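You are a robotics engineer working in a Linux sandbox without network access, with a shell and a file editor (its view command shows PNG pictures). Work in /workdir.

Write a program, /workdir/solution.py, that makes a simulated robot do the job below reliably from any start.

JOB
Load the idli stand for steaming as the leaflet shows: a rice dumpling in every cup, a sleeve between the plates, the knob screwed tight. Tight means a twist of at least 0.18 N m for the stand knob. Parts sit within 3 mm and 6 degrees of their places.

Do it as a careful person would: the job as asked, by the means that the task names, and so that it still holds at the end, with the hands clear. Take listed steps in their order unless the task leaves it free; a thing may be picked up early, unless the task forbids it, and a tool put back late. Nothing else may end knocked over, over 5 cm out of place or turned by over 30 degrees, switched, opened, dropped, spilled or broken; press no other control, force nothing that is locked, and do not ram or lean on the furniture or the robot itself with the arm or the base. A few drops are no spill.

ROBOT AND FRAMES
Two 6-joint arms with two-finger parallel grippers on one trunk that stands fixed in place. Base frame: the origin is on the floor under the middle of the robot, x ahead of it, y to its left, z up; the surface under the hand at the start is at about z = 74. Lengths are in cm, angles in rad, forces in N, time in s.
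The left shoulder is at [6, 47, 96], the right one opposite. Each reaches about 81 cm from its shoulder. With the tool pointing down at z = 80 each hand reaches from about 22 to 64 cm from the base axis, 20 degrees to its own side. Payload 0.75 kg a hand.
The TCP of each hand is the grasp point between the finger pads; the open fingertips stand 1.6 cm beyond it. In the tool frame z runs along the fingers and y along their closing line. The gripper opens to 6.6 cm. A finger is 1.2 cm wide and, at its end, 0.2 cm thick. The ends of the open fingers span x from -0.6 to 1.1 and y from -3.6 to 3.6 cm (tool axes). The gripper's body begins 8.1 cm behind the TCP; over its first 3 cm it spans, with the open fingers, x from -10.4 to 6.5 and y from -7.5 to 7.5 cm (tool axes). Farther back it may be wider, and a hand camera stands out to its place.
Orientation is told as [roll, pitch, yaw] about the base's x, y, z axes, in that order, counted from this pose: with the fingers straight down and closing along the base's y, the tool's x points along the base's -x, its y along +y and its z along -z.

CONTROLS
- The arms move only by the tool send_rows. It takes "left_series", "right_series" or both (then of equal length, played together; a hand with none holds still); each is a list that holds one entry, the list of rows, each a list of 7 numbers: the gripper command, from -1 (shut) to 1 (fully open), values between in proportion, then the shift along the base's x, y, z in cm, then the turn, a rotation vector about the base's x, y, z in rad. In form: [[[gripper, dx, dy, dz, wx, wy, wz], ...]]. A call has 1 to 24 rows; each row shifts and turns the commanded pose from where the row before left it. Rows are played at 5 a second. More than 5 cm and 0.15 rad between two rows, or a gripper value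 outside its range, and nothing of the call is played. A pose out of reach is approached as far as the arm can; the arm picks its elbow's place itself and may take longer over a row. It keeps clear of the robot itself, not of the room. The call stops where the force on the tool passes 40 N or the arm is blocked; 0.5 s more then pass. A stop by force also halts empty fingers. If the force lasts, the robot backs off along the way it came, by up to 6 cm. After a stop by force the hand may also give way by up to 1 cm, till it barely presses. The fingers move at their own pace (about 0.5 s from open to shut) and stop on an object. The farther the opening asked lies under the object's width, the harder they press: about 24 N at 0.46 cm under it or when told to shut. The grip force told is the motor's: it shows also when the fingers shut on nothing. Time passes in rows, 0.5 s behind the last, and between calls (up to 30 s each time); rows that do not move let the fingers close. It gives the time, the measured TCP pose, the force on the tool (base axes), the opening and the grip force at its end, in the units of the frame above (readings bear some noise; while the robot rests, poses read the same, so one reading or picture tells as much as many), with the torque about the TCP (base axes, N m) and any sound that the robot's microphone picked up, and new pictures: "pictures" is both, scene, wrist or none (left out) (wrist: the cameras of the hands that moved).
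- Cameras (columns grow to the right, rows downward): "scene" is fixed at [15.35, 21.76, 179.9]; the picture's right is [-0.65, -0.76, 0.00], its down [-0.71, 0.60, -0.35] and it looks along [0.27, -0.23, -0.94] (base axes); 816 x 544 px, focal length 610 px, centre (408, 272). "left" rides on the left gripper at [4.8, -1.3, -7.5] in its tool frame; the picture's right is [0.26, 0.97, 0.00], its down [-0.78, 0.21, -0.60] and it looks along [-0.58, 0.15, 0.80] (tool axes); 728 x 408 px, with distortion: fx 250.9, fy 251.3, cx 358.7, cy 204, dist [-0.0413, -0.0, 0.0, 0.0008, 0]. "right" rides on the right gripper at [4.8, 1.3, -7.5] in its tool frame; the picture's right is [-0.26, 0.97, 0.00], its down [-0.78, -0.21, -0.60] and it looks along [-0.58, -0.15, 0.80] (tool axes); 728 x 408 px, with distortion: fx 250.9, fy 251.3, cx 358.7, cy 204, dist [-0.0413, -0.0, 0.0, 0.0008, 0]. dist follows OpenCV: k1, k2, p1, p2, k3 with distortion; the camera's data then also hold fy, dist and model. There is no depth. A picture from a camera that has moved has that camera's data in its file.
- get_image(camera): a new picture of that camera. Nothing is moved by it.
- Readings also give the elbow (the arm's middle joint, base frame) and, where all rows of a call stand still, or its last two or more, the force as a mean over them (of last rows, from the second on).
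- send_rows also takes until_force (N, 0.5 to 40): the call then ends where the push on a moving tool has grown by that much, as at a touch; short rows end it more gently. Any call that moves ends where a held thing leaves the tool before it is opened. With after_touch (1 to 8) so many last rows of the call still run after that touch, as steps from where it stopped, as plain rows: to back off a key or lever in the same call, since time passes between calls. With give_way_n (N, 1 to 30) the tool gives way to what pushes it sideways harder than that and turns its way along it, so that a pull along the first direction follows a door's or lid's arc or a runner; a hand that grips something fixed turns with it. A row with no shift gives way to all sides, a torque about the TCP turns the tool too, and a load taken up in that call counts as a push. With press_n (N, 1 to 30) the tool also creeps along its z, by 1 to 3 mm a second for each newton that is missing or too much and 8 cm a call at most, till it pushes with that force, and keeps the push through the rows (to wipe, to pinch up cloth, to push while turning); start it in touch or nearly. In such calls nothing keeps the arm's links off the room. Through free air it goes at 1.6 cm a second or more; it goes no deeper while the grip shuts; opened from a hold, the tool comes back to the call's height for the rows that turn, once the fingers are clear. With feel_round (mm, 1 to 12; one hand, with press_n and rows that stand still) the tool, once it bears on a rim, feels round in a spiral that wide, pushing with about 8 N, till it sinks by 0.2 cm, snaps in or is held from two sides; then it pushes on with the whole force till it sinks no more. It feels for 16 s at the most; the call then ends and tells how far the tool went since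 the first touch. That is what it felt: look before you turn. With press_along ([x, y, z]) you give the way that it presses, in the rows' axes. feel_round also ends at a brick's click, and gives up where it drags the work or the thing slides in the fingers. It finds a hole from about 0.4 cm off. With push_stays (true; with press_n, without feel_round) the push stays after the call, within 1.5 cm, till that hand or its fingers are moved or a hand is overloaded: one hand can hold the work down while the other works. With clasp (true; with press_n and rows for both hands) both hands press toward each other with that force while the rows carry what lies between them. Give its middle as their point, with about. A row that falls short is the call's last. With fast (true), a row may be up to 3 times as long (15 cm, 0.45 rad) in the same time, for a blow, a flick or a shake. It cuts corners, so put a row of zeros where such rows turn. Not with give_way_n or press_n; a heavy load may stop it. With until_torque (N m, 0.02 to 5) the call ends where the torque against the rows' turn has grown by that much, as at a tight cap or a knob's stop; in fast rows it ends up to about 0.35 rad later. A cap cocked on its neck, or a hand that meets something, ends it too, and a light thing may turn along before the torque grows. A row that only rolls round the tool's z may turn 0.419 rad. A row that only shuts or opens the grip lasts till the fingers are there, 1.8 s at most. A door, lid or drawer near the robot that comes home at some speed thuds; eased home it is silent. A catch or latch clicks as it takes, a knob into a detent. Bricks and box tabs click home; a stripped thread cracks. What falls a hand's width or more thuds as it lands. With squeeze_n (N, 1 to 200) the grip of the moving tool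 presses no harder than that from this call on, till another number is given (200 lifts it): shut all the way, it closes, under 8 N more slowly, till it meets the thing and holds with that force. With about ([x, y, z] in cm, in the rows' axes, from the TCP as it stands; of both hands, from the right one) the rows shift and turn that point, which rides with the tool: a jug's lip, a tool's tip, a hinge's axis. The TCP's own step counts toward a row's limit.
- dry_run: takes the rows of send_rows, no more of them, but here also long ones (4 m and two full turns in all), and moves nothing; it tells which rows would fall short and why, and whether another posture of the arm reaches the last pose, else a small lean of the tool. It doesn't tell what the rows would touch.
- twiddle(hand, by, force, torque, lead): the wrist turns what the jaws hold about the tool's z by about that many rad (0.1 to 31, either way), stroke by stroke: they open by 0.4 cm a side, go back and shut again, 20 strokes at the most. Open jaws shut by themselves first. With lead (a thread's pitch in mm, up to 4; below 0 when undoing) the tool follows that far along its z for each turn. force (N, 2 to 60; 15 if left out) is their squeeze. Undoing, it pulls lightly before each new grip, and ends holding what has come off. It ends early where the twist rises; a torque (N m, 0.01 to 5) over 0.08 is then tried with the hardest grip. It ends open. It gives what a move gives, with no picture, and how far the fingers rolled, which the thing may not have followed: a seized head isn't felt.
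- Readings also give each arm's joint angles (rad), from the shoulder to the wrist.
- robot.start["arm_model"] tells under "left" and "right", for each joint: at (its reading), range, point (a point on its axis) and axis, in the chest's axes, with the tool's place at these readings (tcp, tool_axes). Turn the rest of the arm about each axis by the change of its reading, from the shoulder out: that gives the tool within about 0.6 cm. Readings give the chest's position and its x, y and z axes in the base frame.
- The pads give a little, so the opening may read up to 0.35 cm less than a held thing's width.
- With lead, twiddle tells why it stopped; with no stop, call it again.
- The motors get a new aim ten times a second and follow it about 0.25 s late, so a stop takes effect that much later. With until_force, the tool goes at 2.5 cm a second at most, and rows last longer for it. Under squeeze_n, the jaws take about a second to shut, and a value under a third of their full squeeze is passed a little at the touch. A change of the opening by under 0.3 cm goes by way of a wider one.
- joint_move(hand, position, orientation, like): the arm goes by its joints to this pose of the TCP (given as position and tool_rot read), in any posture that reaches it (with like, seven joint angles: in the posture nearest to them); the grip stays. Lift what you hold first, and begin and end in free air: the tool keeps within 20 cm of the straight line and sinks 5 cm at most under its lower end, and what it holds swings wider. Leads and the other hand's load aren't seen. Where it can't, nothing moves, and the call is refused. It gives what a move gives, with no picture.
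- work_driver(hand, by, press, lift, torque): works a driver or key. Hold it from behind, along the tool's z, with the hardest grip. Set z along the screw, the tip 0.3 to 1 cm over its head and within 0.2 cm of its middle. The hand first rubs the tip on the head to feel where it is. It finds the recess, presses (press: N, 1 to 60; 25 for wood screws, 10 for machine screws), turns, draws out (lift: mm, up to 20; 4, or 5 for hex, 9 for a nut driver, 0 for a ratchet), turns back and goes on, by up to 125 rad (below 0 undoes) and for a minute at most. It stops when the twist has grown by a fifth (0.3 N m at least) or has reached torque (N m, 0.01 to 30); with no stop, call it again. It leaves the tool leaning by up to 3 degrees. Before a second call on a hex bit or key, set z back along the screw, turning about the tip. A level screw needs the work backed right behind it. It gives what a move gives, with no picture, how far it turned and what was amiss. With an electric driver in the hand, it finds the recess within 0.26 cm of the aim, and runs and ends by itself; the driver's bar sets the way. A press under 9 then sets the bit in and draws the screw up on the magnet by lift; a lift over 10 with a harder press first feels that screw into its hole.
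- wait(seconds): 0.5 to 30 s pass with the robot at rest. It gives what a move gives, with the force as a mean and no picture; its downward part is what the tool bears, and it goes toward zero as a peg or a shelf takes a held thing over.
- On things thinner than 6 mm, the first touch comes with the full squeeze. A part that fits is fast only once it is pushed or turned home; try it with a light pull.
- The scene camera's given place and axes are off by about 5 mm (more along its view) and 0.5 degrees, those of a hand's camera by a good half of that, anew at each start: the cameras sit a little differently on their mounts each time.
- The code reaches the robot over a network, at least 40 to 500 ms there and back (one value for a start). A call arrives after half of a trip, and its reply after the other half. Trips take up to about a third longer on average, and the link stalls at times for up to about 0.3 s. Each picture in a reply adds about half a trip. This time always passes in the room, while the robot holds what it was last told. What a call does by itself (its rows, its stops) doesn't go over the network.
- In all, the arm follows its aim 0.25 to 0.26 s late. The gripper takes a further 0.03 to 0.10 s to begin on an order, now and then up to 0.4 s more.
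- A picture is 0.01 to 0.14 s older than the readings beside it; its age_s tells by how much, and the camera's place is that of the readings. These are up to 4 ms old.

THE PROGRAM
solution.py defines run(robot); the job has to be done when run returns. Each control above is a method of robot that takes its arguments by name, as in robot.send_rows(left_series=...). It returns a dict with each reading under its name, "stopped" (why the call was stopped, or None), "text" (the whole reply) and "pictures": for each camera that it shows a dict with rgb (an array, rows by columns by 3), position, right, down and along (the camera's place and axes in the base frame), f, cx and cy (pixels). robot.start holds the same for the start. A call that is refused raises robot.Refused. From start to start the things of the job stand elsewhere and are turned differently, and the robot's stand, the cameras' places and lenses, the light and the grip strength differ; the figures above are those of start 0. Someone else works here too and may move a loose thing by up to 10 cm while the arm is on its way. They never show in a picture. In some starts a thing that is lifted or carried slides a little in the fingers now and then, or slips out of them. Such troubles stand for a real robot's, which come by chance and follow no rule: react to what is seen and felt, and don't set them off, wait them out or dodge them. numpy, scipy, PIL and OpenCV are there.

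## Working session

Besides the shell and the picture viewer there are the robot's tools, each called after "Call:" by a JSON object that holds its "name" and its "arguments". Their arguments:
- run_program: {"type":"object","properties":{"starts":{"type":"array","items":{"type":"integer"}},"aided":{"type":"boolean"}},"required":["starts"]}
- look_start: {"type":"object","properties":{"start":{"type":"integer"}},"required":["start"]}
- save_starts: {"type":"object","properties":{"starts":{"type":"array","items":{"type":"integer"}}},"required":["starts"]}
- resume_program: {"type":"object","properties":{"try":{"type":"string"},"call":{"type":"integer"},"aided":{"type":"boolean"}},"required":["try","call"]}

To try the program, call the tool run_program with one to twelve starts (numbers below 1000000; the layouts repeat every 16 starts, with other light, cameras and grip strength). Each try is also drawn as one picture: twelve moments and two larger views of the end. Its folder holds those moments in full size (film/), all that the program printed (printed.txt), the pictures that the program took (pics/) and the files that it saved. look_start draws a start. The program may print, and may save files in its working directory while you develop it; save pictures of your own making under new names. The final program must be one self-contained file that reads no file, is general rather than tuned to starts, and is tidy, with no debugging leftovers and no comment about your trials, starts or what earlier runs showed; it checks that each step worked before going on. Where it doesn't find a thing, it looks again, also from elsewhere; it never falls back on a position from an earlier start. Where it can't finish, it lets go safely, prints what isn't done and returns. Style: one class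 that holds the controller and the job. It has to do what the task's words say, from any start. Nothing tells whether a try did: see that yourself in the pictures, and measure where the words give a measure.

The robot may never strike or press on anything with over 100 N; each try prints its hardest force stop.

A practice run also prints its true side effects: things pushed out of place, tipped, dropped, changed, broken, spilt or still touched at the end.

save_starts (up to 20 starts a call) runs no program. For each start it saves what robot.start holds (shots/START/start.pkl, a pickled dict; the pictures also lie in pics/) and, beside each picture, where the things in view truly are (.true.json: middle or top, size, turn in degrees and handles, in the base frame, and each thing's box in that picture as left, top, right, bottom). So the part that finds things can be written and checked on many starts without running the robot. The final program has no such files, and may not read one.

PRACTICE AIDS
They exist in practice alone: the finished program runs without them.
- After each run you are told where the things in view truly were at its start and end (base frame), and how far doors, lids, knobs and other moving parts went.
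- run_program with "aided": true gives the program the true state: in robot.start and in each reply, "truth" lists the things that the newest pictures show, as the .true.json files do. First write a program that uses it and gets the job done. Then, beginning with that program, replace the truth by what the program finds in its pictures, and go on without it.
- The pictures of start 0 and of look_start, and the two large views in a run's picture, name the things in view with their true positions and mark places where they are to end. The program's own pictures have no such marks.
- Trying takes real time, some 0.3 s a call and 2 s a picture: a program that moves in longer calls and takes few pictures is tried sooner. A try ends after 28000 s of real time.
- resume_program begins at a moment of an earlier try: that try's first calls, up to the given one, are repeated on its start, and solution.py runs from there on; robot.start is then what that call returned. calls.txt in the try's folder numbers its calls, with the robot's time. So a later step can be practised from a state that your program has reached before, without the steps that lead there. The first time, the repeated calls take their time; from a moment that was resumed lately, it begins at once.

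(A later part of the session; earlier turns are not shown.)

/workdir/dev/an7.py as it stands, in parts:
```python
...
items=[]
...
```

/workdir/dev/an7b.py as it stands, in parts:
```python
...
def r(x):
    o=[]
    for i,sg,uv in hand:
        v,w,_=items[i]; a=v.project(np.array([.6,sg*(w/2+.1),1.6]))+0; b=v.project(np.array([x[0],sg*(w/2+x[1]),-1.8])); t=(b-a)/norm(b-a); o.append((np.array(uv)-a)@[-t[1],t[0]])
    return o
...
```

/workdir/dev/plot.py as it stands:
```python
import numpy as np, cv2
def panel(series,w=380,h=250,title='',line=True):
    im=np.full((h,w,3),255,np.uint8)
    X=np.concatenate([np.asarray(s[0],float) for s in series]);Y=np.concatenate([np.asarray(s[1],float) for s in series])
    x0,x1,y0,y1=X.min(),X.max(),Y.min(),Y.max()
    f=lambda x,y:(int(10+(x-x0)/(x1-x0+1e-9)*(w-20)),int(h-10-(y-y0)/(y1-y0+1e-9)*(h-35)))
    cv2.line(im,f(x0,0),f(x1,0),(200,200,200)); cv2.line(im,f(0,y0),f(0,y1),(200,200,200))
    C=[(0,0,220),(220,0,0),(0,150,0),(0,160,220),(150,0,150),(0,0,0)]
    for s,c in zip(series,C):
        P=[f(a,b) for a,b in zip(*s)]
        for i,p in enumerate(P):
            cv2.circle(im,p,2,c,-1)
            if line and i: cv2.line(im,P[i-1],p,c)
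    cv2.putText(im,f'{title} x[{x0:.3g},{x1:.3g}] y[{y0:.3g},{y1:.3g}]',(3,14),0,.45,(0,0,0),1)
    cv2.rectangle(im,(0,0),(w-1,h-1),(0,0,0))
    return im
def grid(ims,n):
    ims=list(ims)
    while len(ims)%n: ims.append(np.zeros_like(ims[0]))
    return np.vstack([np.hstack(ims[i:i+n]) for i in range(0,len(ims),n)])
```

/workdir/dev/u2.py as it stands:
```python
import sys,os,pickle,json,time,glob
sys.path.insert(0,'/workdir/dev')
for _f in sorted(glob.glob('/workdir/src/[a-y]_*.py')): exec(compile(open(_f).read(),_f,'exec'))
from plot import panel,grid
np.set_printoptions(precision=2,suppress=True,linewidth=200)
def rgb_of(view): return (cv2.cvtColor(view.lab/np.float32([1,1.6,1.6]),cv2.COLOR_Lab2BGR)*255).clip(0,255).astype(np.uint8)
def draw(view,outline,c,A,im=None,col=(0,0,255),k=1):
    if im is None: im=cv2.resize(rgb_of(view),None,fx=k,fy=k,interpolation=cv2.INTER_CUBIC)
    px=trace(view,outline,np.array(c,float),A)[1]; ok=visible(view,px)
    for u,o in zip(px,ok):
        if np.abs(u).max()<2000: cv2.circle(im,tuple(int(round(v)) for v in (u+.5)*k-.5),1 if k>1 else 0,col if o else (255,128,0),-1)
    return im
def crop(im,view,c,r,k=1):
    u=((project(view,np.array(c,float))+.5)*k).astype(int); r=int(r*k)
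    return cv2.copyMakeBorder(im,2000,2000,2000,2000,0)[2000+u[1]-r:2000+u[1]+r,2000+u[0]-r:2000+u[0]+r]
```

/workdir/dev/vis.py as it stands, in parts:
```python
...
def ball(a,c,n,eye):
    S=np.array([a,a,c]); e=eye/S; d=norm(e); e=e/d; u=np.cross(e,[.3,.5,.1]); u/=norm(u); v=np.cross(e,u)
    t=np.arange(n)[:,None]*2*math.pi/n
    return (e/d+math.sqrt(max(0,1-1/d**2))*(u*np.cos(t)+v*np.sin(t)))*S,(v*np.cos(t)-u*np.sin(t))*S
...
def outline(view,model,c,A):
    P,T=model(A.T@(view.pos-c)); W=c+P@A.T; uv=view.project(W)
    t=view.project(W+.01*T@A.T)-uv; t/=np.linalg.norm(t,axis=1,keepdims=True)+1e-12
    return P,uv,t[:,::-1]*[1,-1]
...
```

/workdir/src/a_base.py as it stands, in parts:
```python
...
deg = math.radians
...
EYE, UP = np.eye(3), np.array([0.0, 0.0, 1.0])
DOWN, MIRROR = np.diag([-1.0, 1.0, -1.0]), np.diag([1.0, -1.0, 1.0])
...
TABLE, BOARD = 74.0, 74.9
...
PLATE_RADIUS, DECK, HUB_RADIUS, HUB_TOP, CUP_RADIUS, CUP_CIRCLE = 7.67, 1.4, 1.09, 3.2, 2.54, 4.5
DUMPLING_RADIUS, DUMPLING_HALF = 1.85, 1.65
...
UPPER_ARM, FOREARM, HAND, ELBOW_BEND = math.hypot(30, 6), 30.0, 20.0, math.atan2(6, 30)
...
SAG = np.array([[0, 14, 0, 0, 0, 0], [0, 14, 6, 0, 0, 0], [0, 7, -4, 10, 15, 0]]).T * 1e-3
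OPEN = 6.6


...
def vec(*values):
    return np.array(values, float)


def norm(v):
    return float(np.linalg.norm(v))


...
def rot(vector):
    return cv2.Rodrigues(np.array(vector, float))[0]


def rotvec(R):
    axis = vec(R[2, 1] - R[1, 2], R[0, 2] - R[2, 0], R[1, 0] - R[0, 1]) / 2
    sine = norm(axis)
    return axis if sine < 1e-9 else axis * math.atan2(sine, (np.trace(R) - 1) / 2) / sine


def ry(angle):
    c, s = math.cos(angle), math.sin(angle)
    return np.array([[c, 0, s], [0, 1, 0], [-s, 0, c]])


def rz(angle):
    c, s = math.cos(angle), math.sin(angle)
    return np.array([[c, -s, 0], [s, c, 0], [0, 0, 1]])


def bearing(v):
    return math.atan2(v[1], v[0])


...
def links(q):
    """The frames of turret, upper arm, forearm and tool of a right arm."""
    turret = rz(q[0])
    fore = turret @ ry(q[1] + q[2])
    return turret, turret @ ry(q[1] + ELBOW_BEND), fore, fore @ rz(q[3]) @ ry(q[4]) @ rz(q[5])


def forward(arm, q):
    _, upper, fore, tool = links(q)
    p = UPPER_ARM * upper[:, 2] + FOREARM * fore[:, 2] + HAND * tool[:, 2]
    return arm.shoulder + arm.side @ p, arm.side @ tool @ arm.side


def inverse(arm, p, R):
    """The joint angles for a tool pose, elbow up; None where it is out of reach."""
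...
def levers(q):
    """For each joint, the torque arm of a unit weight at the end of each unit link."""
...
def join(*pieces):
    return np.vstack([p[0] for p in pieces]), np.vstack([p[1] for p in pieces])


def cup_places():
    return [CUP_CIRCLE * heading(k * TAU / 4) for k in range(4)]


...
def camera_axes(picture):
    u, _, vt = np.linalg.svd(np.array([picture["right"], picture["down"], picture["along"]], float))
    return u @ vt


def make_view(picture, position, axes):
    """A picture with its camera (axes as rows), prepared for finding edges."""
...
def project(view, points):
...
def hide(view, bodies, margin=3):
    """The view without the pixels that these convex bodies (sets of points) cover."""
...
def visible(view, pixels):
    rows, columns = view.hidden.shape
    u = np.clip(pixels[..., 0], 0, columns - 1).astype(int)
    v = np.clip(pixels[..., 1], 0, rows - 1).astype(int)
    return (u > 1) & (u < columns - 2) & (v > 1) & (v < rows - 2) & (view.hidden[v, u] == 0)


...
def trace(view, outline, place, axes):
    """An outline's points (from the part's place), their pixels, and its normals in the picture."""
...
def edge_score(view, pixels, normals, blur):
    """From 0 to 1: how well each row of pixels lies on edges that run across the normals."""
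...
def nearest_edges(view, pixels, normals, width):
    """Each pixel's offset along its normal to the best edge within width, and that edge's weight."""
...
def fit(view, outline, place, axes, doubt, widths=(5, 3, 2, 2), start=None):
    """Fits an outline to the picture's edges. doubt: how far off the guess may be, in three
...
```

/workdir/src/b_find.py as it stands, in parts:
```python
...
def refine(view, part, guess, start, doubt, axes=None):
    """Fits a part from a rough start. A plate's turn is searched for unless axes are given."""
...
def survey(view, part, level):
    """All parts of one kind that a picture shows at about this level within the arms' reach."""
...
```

View /workdir/dev/a.png

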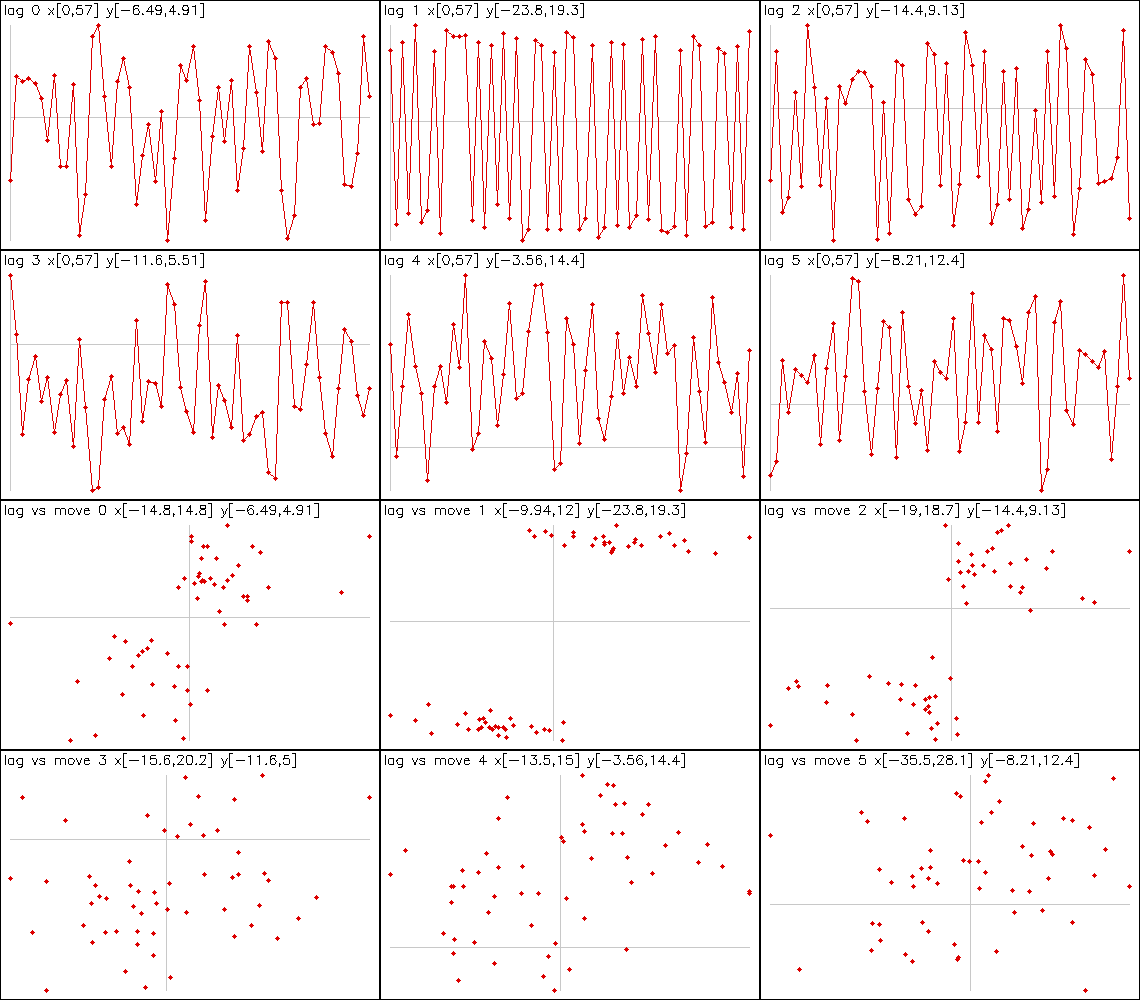

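```bash
cd /workdir && cat > src/c_arm.py <<'E'


# ---------------------------------------------------------------- the arms

def make_arm(start, name):
    """An arm's model. error holds its six joint offsets and its camera's shift and turn."""
    model, picture = start["arm_model"][name], start["pictures"][name]
    arm = Record(name=name, sign=1 if name == "left" else -1, side=MIRROR if name == "left" else EYE,
                 shoulder=np.round(start["chest position"], 1) + model["point"][1],
                 limits=np.delete(model["range"], 2, 0).T, error=np.zeros(12),
                 sliding=np.zeros(6), bias=np.zeros(6), load=0.0, opening=OPEN, held=None)
    read(arm, start)
    arm.command = arm.q
    arm.lens_place, arm.lens_axes = arm.R.T @ (picture["position"] - arm.p), camera_axes(picture) @ arm.R
    return arm


def read(arm, reply):
    roll, pitch, yaw = reply[arm.name + "_tool_rot"]
    told = np.delete(reply[arm.name + "_joint angles"], 2)
    finer = inverse(arm, vec(*reply[arm.name + "_position"]), rz(yaw) @ ry(pitch) @ rot([roll, 0, 0]) @ DOWN)
    set_joints(arm, finer if finer is not None and np.abs(finer - told).max() < 0.01 else told)
    arm.width = reply[arm.name + "_grip_width"]


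def set_joints(arm, q):
    arm.q = q
    arm.p, arm.R = forward(arm, q + arm.error[:6])


def camera_pose(arm, q, error):
    p, R = forward(arm, q + error[:6])
    return p + R @ (arm.lens_place + error[6:9]), arm.lens_axes @ (R @ rot(error[9:])).T


def joints_for(arm, p, R):
    """The joint readings at which the tool truly has this pose; None if that is awkward."""
    q = inverse(arm, p, R)
    if q is None:
        return None
    q = q - arm.error[:6]
    inside = (q > arm.limits[0] + 0.1).all() and (q < arm.limits[1] - 0.1).all()
    return q if inside and q[2] > ELBOW_BEND + 0.3 and q[4] > 0.22 else None


def droop(arm, q):
    """How far the joints' aims must lie beyond q to hold the arm and its load there."""
    table = levers(q)
    return (table * SAG).sum(1) + arm.load * YIELD * (table @ [UPPER_ARM, FOREARM, HAND])


def finger_hulls(arm):
    """Convex bodies around the two fingers, for masking them in pictures."""
    blade = [(-0.4, 0, 1.6), (0.95, 0, 1.6), (-0.4, 0.25, 1.6), (0.95, 0.25, 1.6),
             (1.65, 0, -2.1), (1.65, 1.8, -2.1), (-1.3, 0, -3.8), (-1.3, 2.0, -3.8)]
    root = [(x, y, z) for x, z in ((1.6, -2.1), (3.2, -3.6), (3.2, -5.2), (-1.3, -3.8), (-2.2, -8), (2.2, -8))
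            for y in (0, 2.5)]
    return [arm.p + ((np.array(body) + [0, arm.width / 2, 0]) * [1, s, 1]) @ arm.R.T
            for body in (blade, root) for s in (1, -1)]


def arm_balls(arm, q):
    """Balls (x, y, z, radius) that fill the hand, the forearm and what the hand holds."""
    half = (arm.width if arm.held else arm.opening) / 2
    finger = [(-0.1, 0.15, 1.35, 0.25), (0.6, 0.15, 1.35, 0.25), (-0.2, 0.35, 0.2, 0.45), (0.7, 0.35, 0.2, 0.45),
              (-0.3, 0.65, -1.2, 0.7), (0.8, 0.65, -1.2, 0.7), (-0.5, 0.9, -2.6, 0.9), (1.2, 0.9, -2.6, 0.9),
              (-1.0, 1.1, -4.5, 1.2), (2.0, 1.1, -4.3, 1.2)]
    balls = [(x, s * (half + y), z, r) for x, y, z, r in finger for s in (1, -1)]
    balls += [(0, y, -8.3, 1.9) for y in (-6, -4, -2, 0, 2, 4, 6)] + [(0, 0, -z, 3.2) for z in (11.5, 14, 17, 20)]
    balls += [(5.4, -1.3 * arm.sign, -7.8, 1.3), (3.2, -arm.sign, -8.4, 0.8), (-4.5, 0, -12.3, 0.8)]
    balls += [(x, y, -11.5, 1.8) for x in (-7.3, -9.0) for y in (-1, 1)]
    balls = np.array(balls, float)
    if arm.held:
        load = arm.held.part.balls.copy()
        load[:, :3] = arm.held.offset + load[:, :3] @ arm.held.turn.T
        balls = np.vstack([balls, load])
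    p, R = forward(arm, q + arm.error[:6])
    balls[:, :3] = p + balls[:, :3] @ R.T
    back = arm.side @ links(q + arm.error[:6])[2][:, 2]
    return np.vstack([balls, [np.r_[p - HAND * R[:, 2] - d * back, 3.2] for d in range(4, 31, 4)]])


def ball_hulls(balls):
    corners = np.array([c for c in itertools.product((-1, 0, 1), repeat=3) if any(c)], float)
    corners /= np.linalg.norm(corners, axis=1, keepdims=True)
    return [ball[:3] + 1.1 * ball[3] * corners for ball in balls]


def gap_to_posts(balls, posts):
    """The least gap between balls and upright posts (x, y, radius, top, rounding)."""
    out = np.linalg.norm(balls[:, None, :2] - posts[:, :2], axis=2) - posts[:, 2]
    over = balls[:, 2:3] - posts[:, 3]
    gaps = np.hypot(np.maximum(out, 0), np.maximum(over, 0)) + np.minimum(np.maximum(out, over), 0)
    return float((gaps - posts[:, 4] - balls[:, 3:]).min())


def gap_to_balls(balls, others):
    return float((np.linalg.norm(balls[:, None, :3] - others[:, :3], axis=2) - balls[:, 3:] - others[:, 3]).min())


def segment(arm, start, end, jointwise=False):
    """Closely spaced joint readings from one set to another, straight in space or in the joints."""
    (p0, R0), (p1, R1) = (forward(arm, q + arm.error[:6]) for q in (start, end))
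    count = int(max(norm(p1 - p0) / 1.5, np.abs(end - start).max() / 0.08)) + 1
    shares = np.arange(1, count + 1) / count
    if jointwise or np.abs(end - start).max() < 0.05:
        return [start + (end - start) * s for s in shares]
    turn = rotvec(R1 @ R0.T)
    path = [joints_for(arm, p0 + (p1 - p0) * s, rot(turn * s) @ R0) for s in shares[:-1]] + [end]
    if any(q is None for q in path) or np.abs(np.diff([start] + path, axis=0)).max() > 0.3:
        return None
    return path


def timed(arm, path, speed):
    """The path as one point for each row, eased at both ends."""
    path = np.array([arm.q] + list(path))
    poses = [forward(arm, q) for q in path]
    times = np.cumsum([0] + [
        max(norm(p1 - p0) / speed, norm(rotvec(R1 @ R0.T)) / 0.58, np.abs(dq).max() / 0.9, 1e-6)
        for (p0, R0), (p1, R1), dq in zip(poses, poses[1:], np.diff(path, axis=0))])
    count = int(times[-1] * 5 * 1.22) + 1
    s = np.arange(1, count + 1) / count
    s = 0.55 * s + 0.45 * s * s * (3 - 2 * s)
    return list(np.array([np.interp(s * times[-1], times, column) for column in path.T]).T)


def solve_errors(arms, marks, sightings):
    """Joint offsets and camera errors that best explain the sightings of marks of known height.

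    A sighting holds a camera (an arm and its joints, or the scene camera's told pose), the
    marks' numbers, their places in the camera's frame and a weight matrix for each."""
    doubt = np.r_[np.tile(np.r_[np.radians([1.5, 1, 1, 3.5, 2, 2.5]), [0.3] * 3, [deg(0.3)] * 3], 2),
                  0.5, 0.5, 0.8, [deg(0.5)] * 3, np.full(2 * len(marks), 2.0)]

    def unpack(x):
        x = x * doubt
        return x[:24].reshape(2, 12), x[24:30], marks + np.c_[x[30:].reshape(-1, 2), np.zeros(len(marks))]

    def misfit(x):
        errors, scene_error, places = unpack(x)
        rows = [x]
        for s in sightings:
            if s.arm is None:
                position, axes = s.position + scene_error[:3], s.axes @ rot(scene_error[3:]).T
            else:
                position, axes = camera_pose(s.arm, s.q, errors[int(s.arm is arms[1])])
            wrong = np.einsum("nij,nj->ni", s.weights, (places[s.numbers] - position) @ axes.T - s.places)
            rows.append((wrong / (1 + (wrong ** 2).sum(1, keepdims=True) / 9) ** 0.35).ravel())
        return np.concatenate(rows)

    return unpack(least_squares(misfit, np.zeros(len(doubt)), max_nfev=10).x)


def marks_of(thing):
    """The points by which a plate or a dumpling serves for calibration."""
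    if thing.part is PLATE:
        return thing.place + (np.array(cup_places()) + DECK * UP) @ thing.axes.T
    return thing.place[None] + DUMPLING_HALF * UP


def sight(view, things, pivot):
    """Finds known things in the picture of a camera that may be turned by degrees about pivot."""
    def together(eye):
        pieces = [(t, *t.part.outline(t.axes.T @ (eye + pivot - t.place))) for t in things]
        return join(*[(p @ t.axes.T + t.place - pivot, d @ t.axes.T) for t, p, d in pieces])

    points, pixels, normals = trace(view, together, pivot, EYE)
    use = np.flatnonzero(visible(view, pixels))
    if len(use) < 60:
        return {}
    use = use[::len(use) // 150 + 1]
    turns = np.array([rot(w) for w in deg(1) * np.mgrid[-7:8, -7:8, -7:8].reshape(3, -1).T])
    scores = edge_score(view, project(view, pivot + points[use] @ turns.transpose(0, 2, 1)), normals[use], 3.0)
    whole = max((fit(view, together, pivot, turns[i], [0.8] * 3 + [0.04] * 3, (9, 7, 5, 4, 3, 2, 2))
                 for i in np.argsort(-scores)[:6]), key=lambda f: f.quality)
    found = {}
    for number, t in enumerate(things):
        place = whole.place + whole.axes @ (t.place - pivot)
        f = refine(view, t.part, place, place, [1, 1, 1] + [0.03 * (t.part is PLATE)] * 3, whole.axes @ t.axes)
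        if f.sure and f.seen > 0.6:
            found[number] = f
    return found


def make_sighting(view, found, first_mark, arm=None):
    numbers, places, weights = [], [], []
    for number, f in found.items():
        for k, mark in enumerate(marks_of(f)):
            local = view.axes @ (mark - view.position)
            by_size = local * 0.5 * norm(local) / (view.focal[0] * f.part.radius)
            cov = view.axes @ f.cov[:3, :3] @ view.axes.T + np.outer(by_size, by_size) + 0.06 ** 2 * EYE
            numbers.append(first_mark[number] + k)
            places.append(local)
            weights.append(np.linalg.cholesky(np.linalg.inv(cov)).T)
    return Record(arm=arm, q=arm and arm.q, position=view.position, axes=view.axes,
                  numbers=numbers, places=np.array(places), weights=np.array(weights))
E
python3 - <<'E'
import re
s=open('/workdir/src/a_base.py').read()
s=s.replace("OPEN = 6.6\n","YIELD = np.array([0, -3.0, -1.2, -3.0, -3.0, 0]) * 1e-4\nOPEN = 6.6\n")
open('/workdir/src/a_base.py','w').write(s)
E
cat > dev/t2.py <<'E'
from u2 import *
ims=[]; keep={}
for s in (1,9):
    L,M=pickle.load(open(f'runs/005_start{s}/log.pkl','rb')); st=L[0][2]
    arms=[make_arm(st,'left'),make_arm(st,'right')]; print(arms[0].lens_place,arms[1].lens_place)
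    pic=[o for n,k,o in L if k and k.get('camera')=='scene'][0]['pictures']['scene']; v=make_view(pic,pic['position'],camera_axes(pic))
    things=survey(v,PLATE,BOARD)+survey(v,DUMPLING,BOARD); things=[t for t in things if t.quality>.65]; print(len(things))
    seen=dict(enumerate(things)); things=[Record(part=t.part,place=vec(*t.place[:2],BOARD),axes=rz(bearing(t.axes[:,0]))) for t in things]
    first=np.cumsum([0]+[len(marks_of(t)) for t in things]); marks=np.vstack([marks_of(t) for t in things])
    S=[make_sighting(v,seen,first)]; views=[]
    for i,(nm,k,o) in enumerate(L):
        if nm!='get_image:look': continue
        a=arms[k['camera']=='right']; read(a,[o for n,k,o in L[:i] if 'time' in o][-1]); pic=o['pictures'][a.name]
        R=camera_axes(pic).T@a.lens_axes; set_joints(a,inverse(a,pic['position']-R@a.lens_place,R))
        v=hide(make_view(pic,*camera_pose(a,a.q,a.error)),finger_hulls(a)); t0=time.time()
        f=sight(v,things,a.p); views.append((a,a.q,pic))
        if f: S.append(make_sighting(v,f,first,a))
        t1=time.time(); err,se,pl=solve_errors(arms,marks,S)
        for b,e in zip(arms,err): b.error=e
        print(s,a.name,len(f),np.degrees(a.error[:6]),a.error[6:9],np.degrees(a.error[9:]),'%.1f %.1f'%(t1-t0,time.time()-t1))
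    print('scene',se[:3],np.degrees(se[3:]))
    T=st['truth']
    print(np.array([min((pl[first[j]:first[j+1]].mean(0)-t['centre'] for t in T),key=lambda d:norm(d[:2]))[:2] for j in range(len(things))]).T)
    keep[s]=[]
    for a,q,pic in views:
        set_joints(a,q); v=hide(make_view(pic,*camera_pose(a,q,a.error)),finger_hulls(a),1); keep[s].append(v)
    for j in (0,12): 
        v=keep[s][j]; im=rgb_of(v); im=(255*(im/255.)**.6).astype(np.uint8); im[cv2.Canny(v.hidden*255,50,100)>0]=(0,255,255); ims.append(im)
pickle.dump(keep,open('dev/views.pkl','wb'))
cv2.imwrite('dev/a.png',grid(ims,2))
E
time python3 dev/t2.py
```

```text
[ 4.82 -1.23 -7.46] [ 4.82  1.27 -7.48]
15
1 left 3 [-1.76  0.2   0.01  3.9  -0.82 -1.18] [-0.01  0.12  0.04] [ 0.06 -0.01  0.01] 0.3 0.1
1 left 1 [-1.89  0.17  0.06  3.96 -0.84 -1.36] [-0.06  0.06  0.04] [0.07 0.01 0.02] 0.3 0.1
1 left 2 [-1.77  0.11  0.15  4.1  -0.98 -1.17] [-0.13  0.02  0.04] [0.05 0.02 0.02] 0.3 0.1
1 left 3 [-1.35 -0.03 -0.08  3.75 -0.69 -0.39] [-0.13  0.06  0.22] [0.18 0.06 0.  ] 0.3 0.1
1 left 2 [-1.38 -0.18  0.2   3.8  -1.01 -0.41] [-0.2   0.03  0.21] [0.13 0.2  0.01] 0.3 0.2
1 left 2 [-1.24 -0.1   0.12  3.82 -0.92 -0.21] [-0.16  0.04  0.17] [0.14 0.12 0.  ] 0.3 0.2
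1 left 3 [-1.19 -0.04  0.07  3.8  -0.88 -0.13] [-0.12  0.01  0.18] [0.05 0.01 0.  ] 0.3 0.2
1 left 3 [-1.2  -0.02  0.07  3.79 -0.88 -0.16] [-0.12  0.02  0.17] [0.07 0.   0.  ] 0.3 0.3
1 right 11 [-1.74  0.42  0.04  4.08 -0.43 -2.5 ] [-0.06 -0.11  0.03] [-0.06  0.   -0.03] 0.3 0.3
1 right 12 [-2.4   0.48 -0.1   4.71  0.37 -3.04] [-0.17  0.05 -0.01] [-0.14 -0.15 -0.05] 0.3 0.4
1 right 9 [-2.61  0.12  0.61  4.75  0.04 -3.29] [-0.28  0.08 -0.01] [-0.13 -0.13 -0.06] 0.3 0.3
1 right 10 [-2.54 -0.17  0.41  4.72  0.65 -2.99] [-0.23  0.1   0.44] [-0.09 -0.27 -0.06] 0.3 0.4
1 right 8 [-2.39 -0.32  0.49  4.63  0.85 -2.65] [-0.16  0.08  0.55] [-0.13 -0.45 -0.05] 0.3 0.5
1 right 9 [-2.27 -0.32  0.52  4.67  0.79 -2.45] [-0.17  0.07  0.58] [-0.15 -0.44 -0.05] 0.3 0.5
1 right 7 [-2.25 -0.44  0.63  4.69  0.72 -2.4 ] [-0.19  0.04  0.66] [-0.24 -0.4  -0.04] 0.3 0.5
1 right 11 [-2.18 -0.4   0.6   4.68  0.73 -2.29] [-0.19  0.05  0.66] [-0.19 -0.43 -0.04] 0.3 0.6
1 left 3 [-0.86  0.05  0.02  3.74 -0.83 -0.53] [-0.12  0.08  0.13] [0.18 0.02 0.  ] 0.3 0.6
1 left 4 [-0.92  0.03  0.05  3.75 -0.83 -0.54] [-0.11  0.08  0.13] [ 0.18 -0.01  0.  ] 0.3 0.6
1 left 8 [-0.94  0.05 -0.01  3.75 -0.84 -0.51] [-0.15  0.07  0.13] [0.15 0.06 0.01] 0.3 0.6
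scene [-0.27 -0.86  0.32] [ 0.14 -0.1  -0.33]
[[ 0.26  0.21  0.27  0.03  6.38 -0.04 -0.05  0.04  0.07  6.94  0.02 -0.08  0.03 -0.11 -0.12]
 [-0.34 -0.32 -0.31 -0.32 -0.83 -0.3  -0.22 -0.35 -0.35 -0.19 -0.21 -0.14 -0.3  -0.3  -0.13]]
[ 4.78 -1.29 -7.45] [ 4.83  1.36 -7.47]
14
9 left 3 [ 0.5  -0.55  0.44  0.66 -0.84 -3.05] [0.22 0.02 0.04] [ 0.03 -0.07  0.04] 0.3 0.1
9 left 1 [ 0.26 -0.51  0.41  0.69 -1.09 -3.29] [ 0.31 -0.14  0.03] [0.11 0.08 0.05] 0.3 0.1
9 left 9 [ 0.35 -0.88  0.99  0.45 -1.42 -3.05] [ 0.25 -0.11  0.01] [0.08 0.25 0.05] 0.3 0.1
9 left 3 [ 0.2  -0.39  0.14  0.48 -1.4  -3.5 ] [ 0.19 -0.04  0.03] [0.19 0.38 0.05] 0.3 0.1
9 left 2 [ 0.25 -0.38  0.24  0.53 -1.64 -3.4 ] [ 0.16 -0.07 -0.01] [0.12 0.44 0.05] 0.3 0.2
9 left 2 [ 0.26 -0.17  0.04  0.56 -1.6  -3.39] [ 0.16 -0.06 -0.09] [0.14 0.44 0.05] 0.3 0.2
9 left 2 [ 0.24 -0.35  0.17  0.57 -1.64 -3.41] [ 0.13 -0.07 -0.05] [0.14 0.51 0.05] 0.3 0.2
9 left 3 [ 0.26 -0.31  0.19  0.55 -1.65 -3.38] [ 0.12 -0.05 -0.07] [0.15 0.48 0.05] 0.3 0.3
9 right 9 [-1.75  0.06  0.24  3.57  0.38  0.12] [ 0.05 -0.08  0.01] [-0.04 -0.    0.01] 0.3 0.3
9 right 12 [-1.98  0.09  0.1   4.07  0.7   0.04] [ 0.14 -0.16 -0.  ] [0.04 0.01 0.02] 0.3 0.3
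9 right 9 [-2.15  0.01  0.25  4.15  0.63 -0.18] [ 0.04 -0.14  0.04] [0.11 0.04 0.01] 0.3 0.4
9 right 10 [-1.94  0.06 -0.61  3.91  1.37  0.06] [ 0.11 -0.19  0.48] [-0.02 -0.14  0.02] 0.3 0.4
9 right 9 [-1.71 -0.1  -0.25  3.73  0.72  0.18] [ 0.08 -0.34  0.46] [-0.35 -0.06  0.03] 0.3 0.4
9 right 9 [-1.71 -0.23 -0.14  3.74  0.71  0.21] [ 0.07 -0.33  0.55] [-0.34 -0.06  0.03] 0.3 0.4
9 right 9 [-1.68 -0.31 -0.09  3.74  0.68  0.25] [ 0.05 -0.33  0.56] [-0.36  0.01  0.03] 0.3 0.4
9 right 10 [-1.64 -0.25 -0.11  3.73  0.69  0.32] [ 0.05 -0.32  0.53] [-0.32 -0.03  0.03] 0.3 0.5
9 left 2 [ 0.24 -0.24  0.16  0.56 -1.6  -3.18] [ 0.1  -0.17 -0.13] [-0.06  0.55  0.06] 0.3 0.6
9 left 4 [ 0.1  -0.37  0.31  0.57 -1.63 -3.24] [ 0.12 -0.19 -0.1 ] [-0.08  0.49  0.06] 0.3 0.6
9 left 8 [ 0.04 -0.11  0.12  0.59 -1.53 -3.39] [ 0.15 -0.14 -0.21] [0.04 0.48 0.06] 0.3 0.6
scene [ 0.2  -0.3  -0.27] [ 0.17 -0.28 -0.03]
[[ 0.48  0.44  0.44 -0.31  0.36  0.26  0.31  0.3   0.32  0.23  0.36  0.29  0.22  0.26]
 [-0.2  -0.2  -0.21 -6.54 -0.16  0.   -0.21 -0.19 -0.23 -0.11 -0.13 -0.19 -0.15 -0.07]]
real	0m28.018s
user	0m41.487s
sys	0m0.751s
```

View /workdir/dev/a.png

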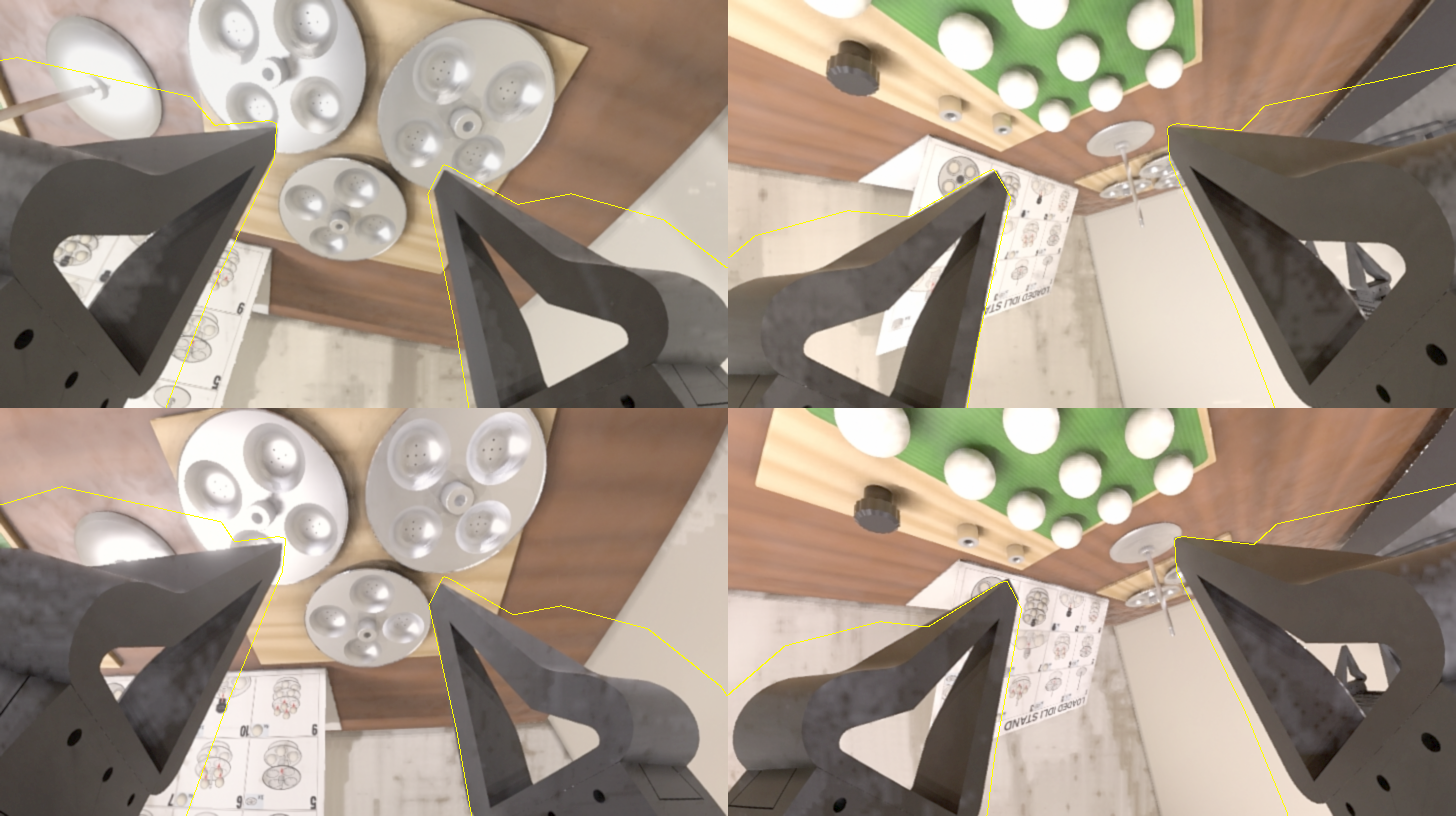

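```bash
cd /workdir && cat > dev/t3.py <<'E'
from u2 import *
keep=pickle.load(open('dev/views.pkl','rb'))
obs=[]; ARMS={}; TH={}
for s in (1,9):
    L,M=pickle.load(open(f'runs/005_start{s}/log.pkl','rb')); st=L[0][2]
    arms=ARMS[s]=[make_arm(st,'left'),make_arm(st,'right')]
    things=TH[s]=[Record(part=PLATE if 'plate' in t['name'] else DUMPLING,place=vec(*t['centre'][:2],BOARD),axes=rz(deg(t['yaw']+45))) for t in st['truth'] if 'plate' in t['name'] or 'dump' in t['name']]
    j=0
    for i,(nm,k,o) in enumerate(L):
        if nm!='get_image:look': continue
        ai=int(k['camera']=='right'); a=arms[ai]; pic=o['pictures'][a.name]; v=keep[s][j]; j+=1
        R=camera_axes(pic).T@a.lens_axes; q=inverse(a,pic['position']-R@a.lens_place,R)
        for n,f in sight(v,things,v.position).items():
            if norm(f.place-v.position)>36: continue
            P,px,nr=trace(v,f.part.outline,f.place,f.axes); off,w=nearest_edges(v,px,nr,2)
            obs.append((s,ai,q,v,n,px+off[:,None]*nr,np.sqrt(w)))
print(len(obs))
names=['DUMPLING_RADIUS','DUMPLING_HALF','dz','PLATE_RADIUS','DECK','CUP_RADIUS','CUP_CIRCLE','HUB_RADIUS','HUB_TOP','bias','flex']; x0=np.array([globals().get(n,0.) for n in names]); N=len(names)
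doubt=np.r_[np.radians([1.5, 1, 1, 3.5, 2, 2.5]), [0.3] * 3, [deg(0.3)] * 3]
dz=0
def res(x):
    for n,a in zip(names,x0+x[:N]*[.1,.1,.1,.1,.1,.1,.1,.1,.1,.3,.5]): globals()[n]=a
    E=x[N:N+48].reshape(2,2,12)*doubt; XY=x[N+48:].reshape(2,13,2)*.03; r=[x*3]
    for s,ai,q,v,n,px,w in obs:
        a=ARMS[s][ai]; v.position,v.axes=camera_pose(a,q+flex*droop(a,q),E[int(s==9),ai]); t=TH[s][n]
        pl=t.place+np.r_[XY[int(s==9),n],dz*(t.part is DUMPLING)]
        P,p2,nr=trace(v,t.part.outline,pl,t.axes); d=((px-p2)*nr).sum(1)
        if t.part is DUMPLING: d=d-bias*np.sign(((p2-p2.mean(0))*nr).sum(1))
        r.append(w*d/(1+d*d/4)**.3)
    return np.concatenate(r)
x=np.zeros(N+48+52); x[N:N+48]=(np.array([[-1.08,-0.19,0.44,3.91,-0.88,-0.64,0,0,0,0,0,0],[-1.9,0.31,0.22,4.64,0.79,-2.36,0,0,0,0,0,0],[-0.07,-0.92,0.55,0.65,-1.61,-3.47,0,0,0,0,0,0],[-1.56,-0.21,-0.18,4.07,0.9,-0.13,0,0,0,0,0,0]])*deg(1)/doubt).ravel()
sol=least_squares(res,x,max_nfev=7); res(sol.x)
print({n:round(globals()[n],3) for n in names},'rms',np.sqrt(np.mean(sol.fun**2)))
E=sol.x[N:N+48].reshape(4,12)*doubt
for e in E: print(np.degrees(e[:6]),e[6:9],np.degrees(e[9:]))
pickle.dump((E,flex),open('dev/E.pkl','wb'))
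E
time python3 dev/t3.py; python3 dev/an7b.py | tr '|' '\n' | sed -n '1,6p;20,21p'
```

```text
171
{'DUMPLING_RADIUS': np.float64(1.85), 'DUMPLING_HALF': np.float64(1.65), 'dz': np.float64(0.16), 'PLATE_RADIUS': np.float64(7.67), 'DECK': np.float64(1.4), 'CUP_RADIUS': np.float64(2.54), 'CUP_CIRCLE': np.float64(4.5), 'HUB_RADIUS': np.float64(1.09), 'HUB_TOP': np.float64(3.2), 'bias': np.float64(0.589), 'flex': np.float64(-0.247)} rms 0.6033397953102142
[-1.28 -0.41  0.3   3.73 -0.87 -0.59] [-0.05  0.13  0.07] [ 0.31 -0.12 -0.  ]
[-2.07 -1.13  0.67  4.65  0.55 -2.48] [-0.22  0.02  0.58] [-0.21 -0.3  -0.04]
[-0.02 -1.46  1.25  0.61 -1.83 -3.48] [ 0.28 -0.02 -0.02] [0.3  0.26 0.05]
[-1.39 -0.47 -0.31  3.69  0.99  0.12] [ 0.05 -0.31  0.08] [-0.24  0.08  0.03]
[ 0.44 -3.3   1.91] [0.63 3.3  1.52] [-0.99 -3.3   2.44] [-0.17  3.3   1.33] [-0.99 -3.3  -5.95] [-1.7   3.3  -5.46]
[1.41 1.36] [ 5.09 -0.6  -4.83  5.85  2.49]
0 [ 0.03  0.1  -0.15] 0.68 
 1 [ 0.24  0.16 -0.66] 0.67 
 2 [ 0.5  -0.05 -0.64] 0.68 
 3 [ 0.46 -0.16 -0.31] 0.52 
 17 [ 0.39 -0.1  -0.7 ] 0.7 
 18 [ 0.17  0.   -0.51] 0.68 
real	0m39.835s
user	0m41.116s
sys	0m0.460s
```

```bash
cd /workdir && sed -i 's/globals()\[n\]=a$/globals()[n]=a; setattr(u2,n,a)/; s/^from u2 import \*/from u2 import *\nimport u2/' dev/t3.py && time python3 dev/t3.py && python3 - <<'E'
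import sys; sys.path.insert(0,'dev')
from u2 import *
keep=pickle.load(open('dev/views.pkl','rb'))
v=keep[1][14]
F=survey(v,DUMPLING,BOARD); im=None
for f in F: print(f.place,f.quality); im=draw(v,dumpling_outline,f.place,f.axes,im,k=3)
cv2.imwrite('dev/a.png',im[:700,:2000])
E
```

```text
171
{'DUMPLING_RADIUS': np.float64(1.883), 'DUMPLING_HALF': np.float64(1.784), 'dz': np.float64(-0.0), 'PLATE_RADIUS': np.float64(7.655), 'DECK': np.float64(1.255), 'CUP_RADIUS': np.float64(2.527), 'CUP_CIRCLE': np.float64(4.497), 'HUB_RADIUS': np.float64(1.093), 'HUB_TOP': np.float64(3.04), 'bias': np.float64(0.052), 'flex': np.float64(-0.239)} rms 0.5750260065988317
[-1.29 -0.42  0.41  3.73 -0.99 -0.62] [-0.06  0.15  0.2 ] [ 0.36 -0.13 -0.  ]
[-2.06 -1.07  0.66  4.65  0.55 -2.51] [-0.24  0.02  0.54] [-0.22 -0.25 -0.04]
[-0.02 -1.4   1.33  0.61 -1.93 -3.47] [ 0.27 -0.01  0.09] [0.3  0.26 0.04]
[-1.39 -0.4  -0.36  3.69  1.01  0.15] [ 0.03 -0.31  0.03] [-0.23  0.15  0.03]
[ 49.54 -13.89  75.12] 0.9241264343261719
[50.16 -7.75 75.07] 0.8816516876220704
[ 56.07 -14.56  75.04] 0.8334821701049805
[56.47 -8.33 75.09] 0.8062216758728027
[50.18 -1.56 75.04] 0.7164072603792757
[ 51.03 -21.75  75.05] 0.6878917694091797
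[ 43.36 -19.57  75.02] 0.6829934120178223
real	0m40.790s
user	0m42.203s
sys	0m0.436s
```

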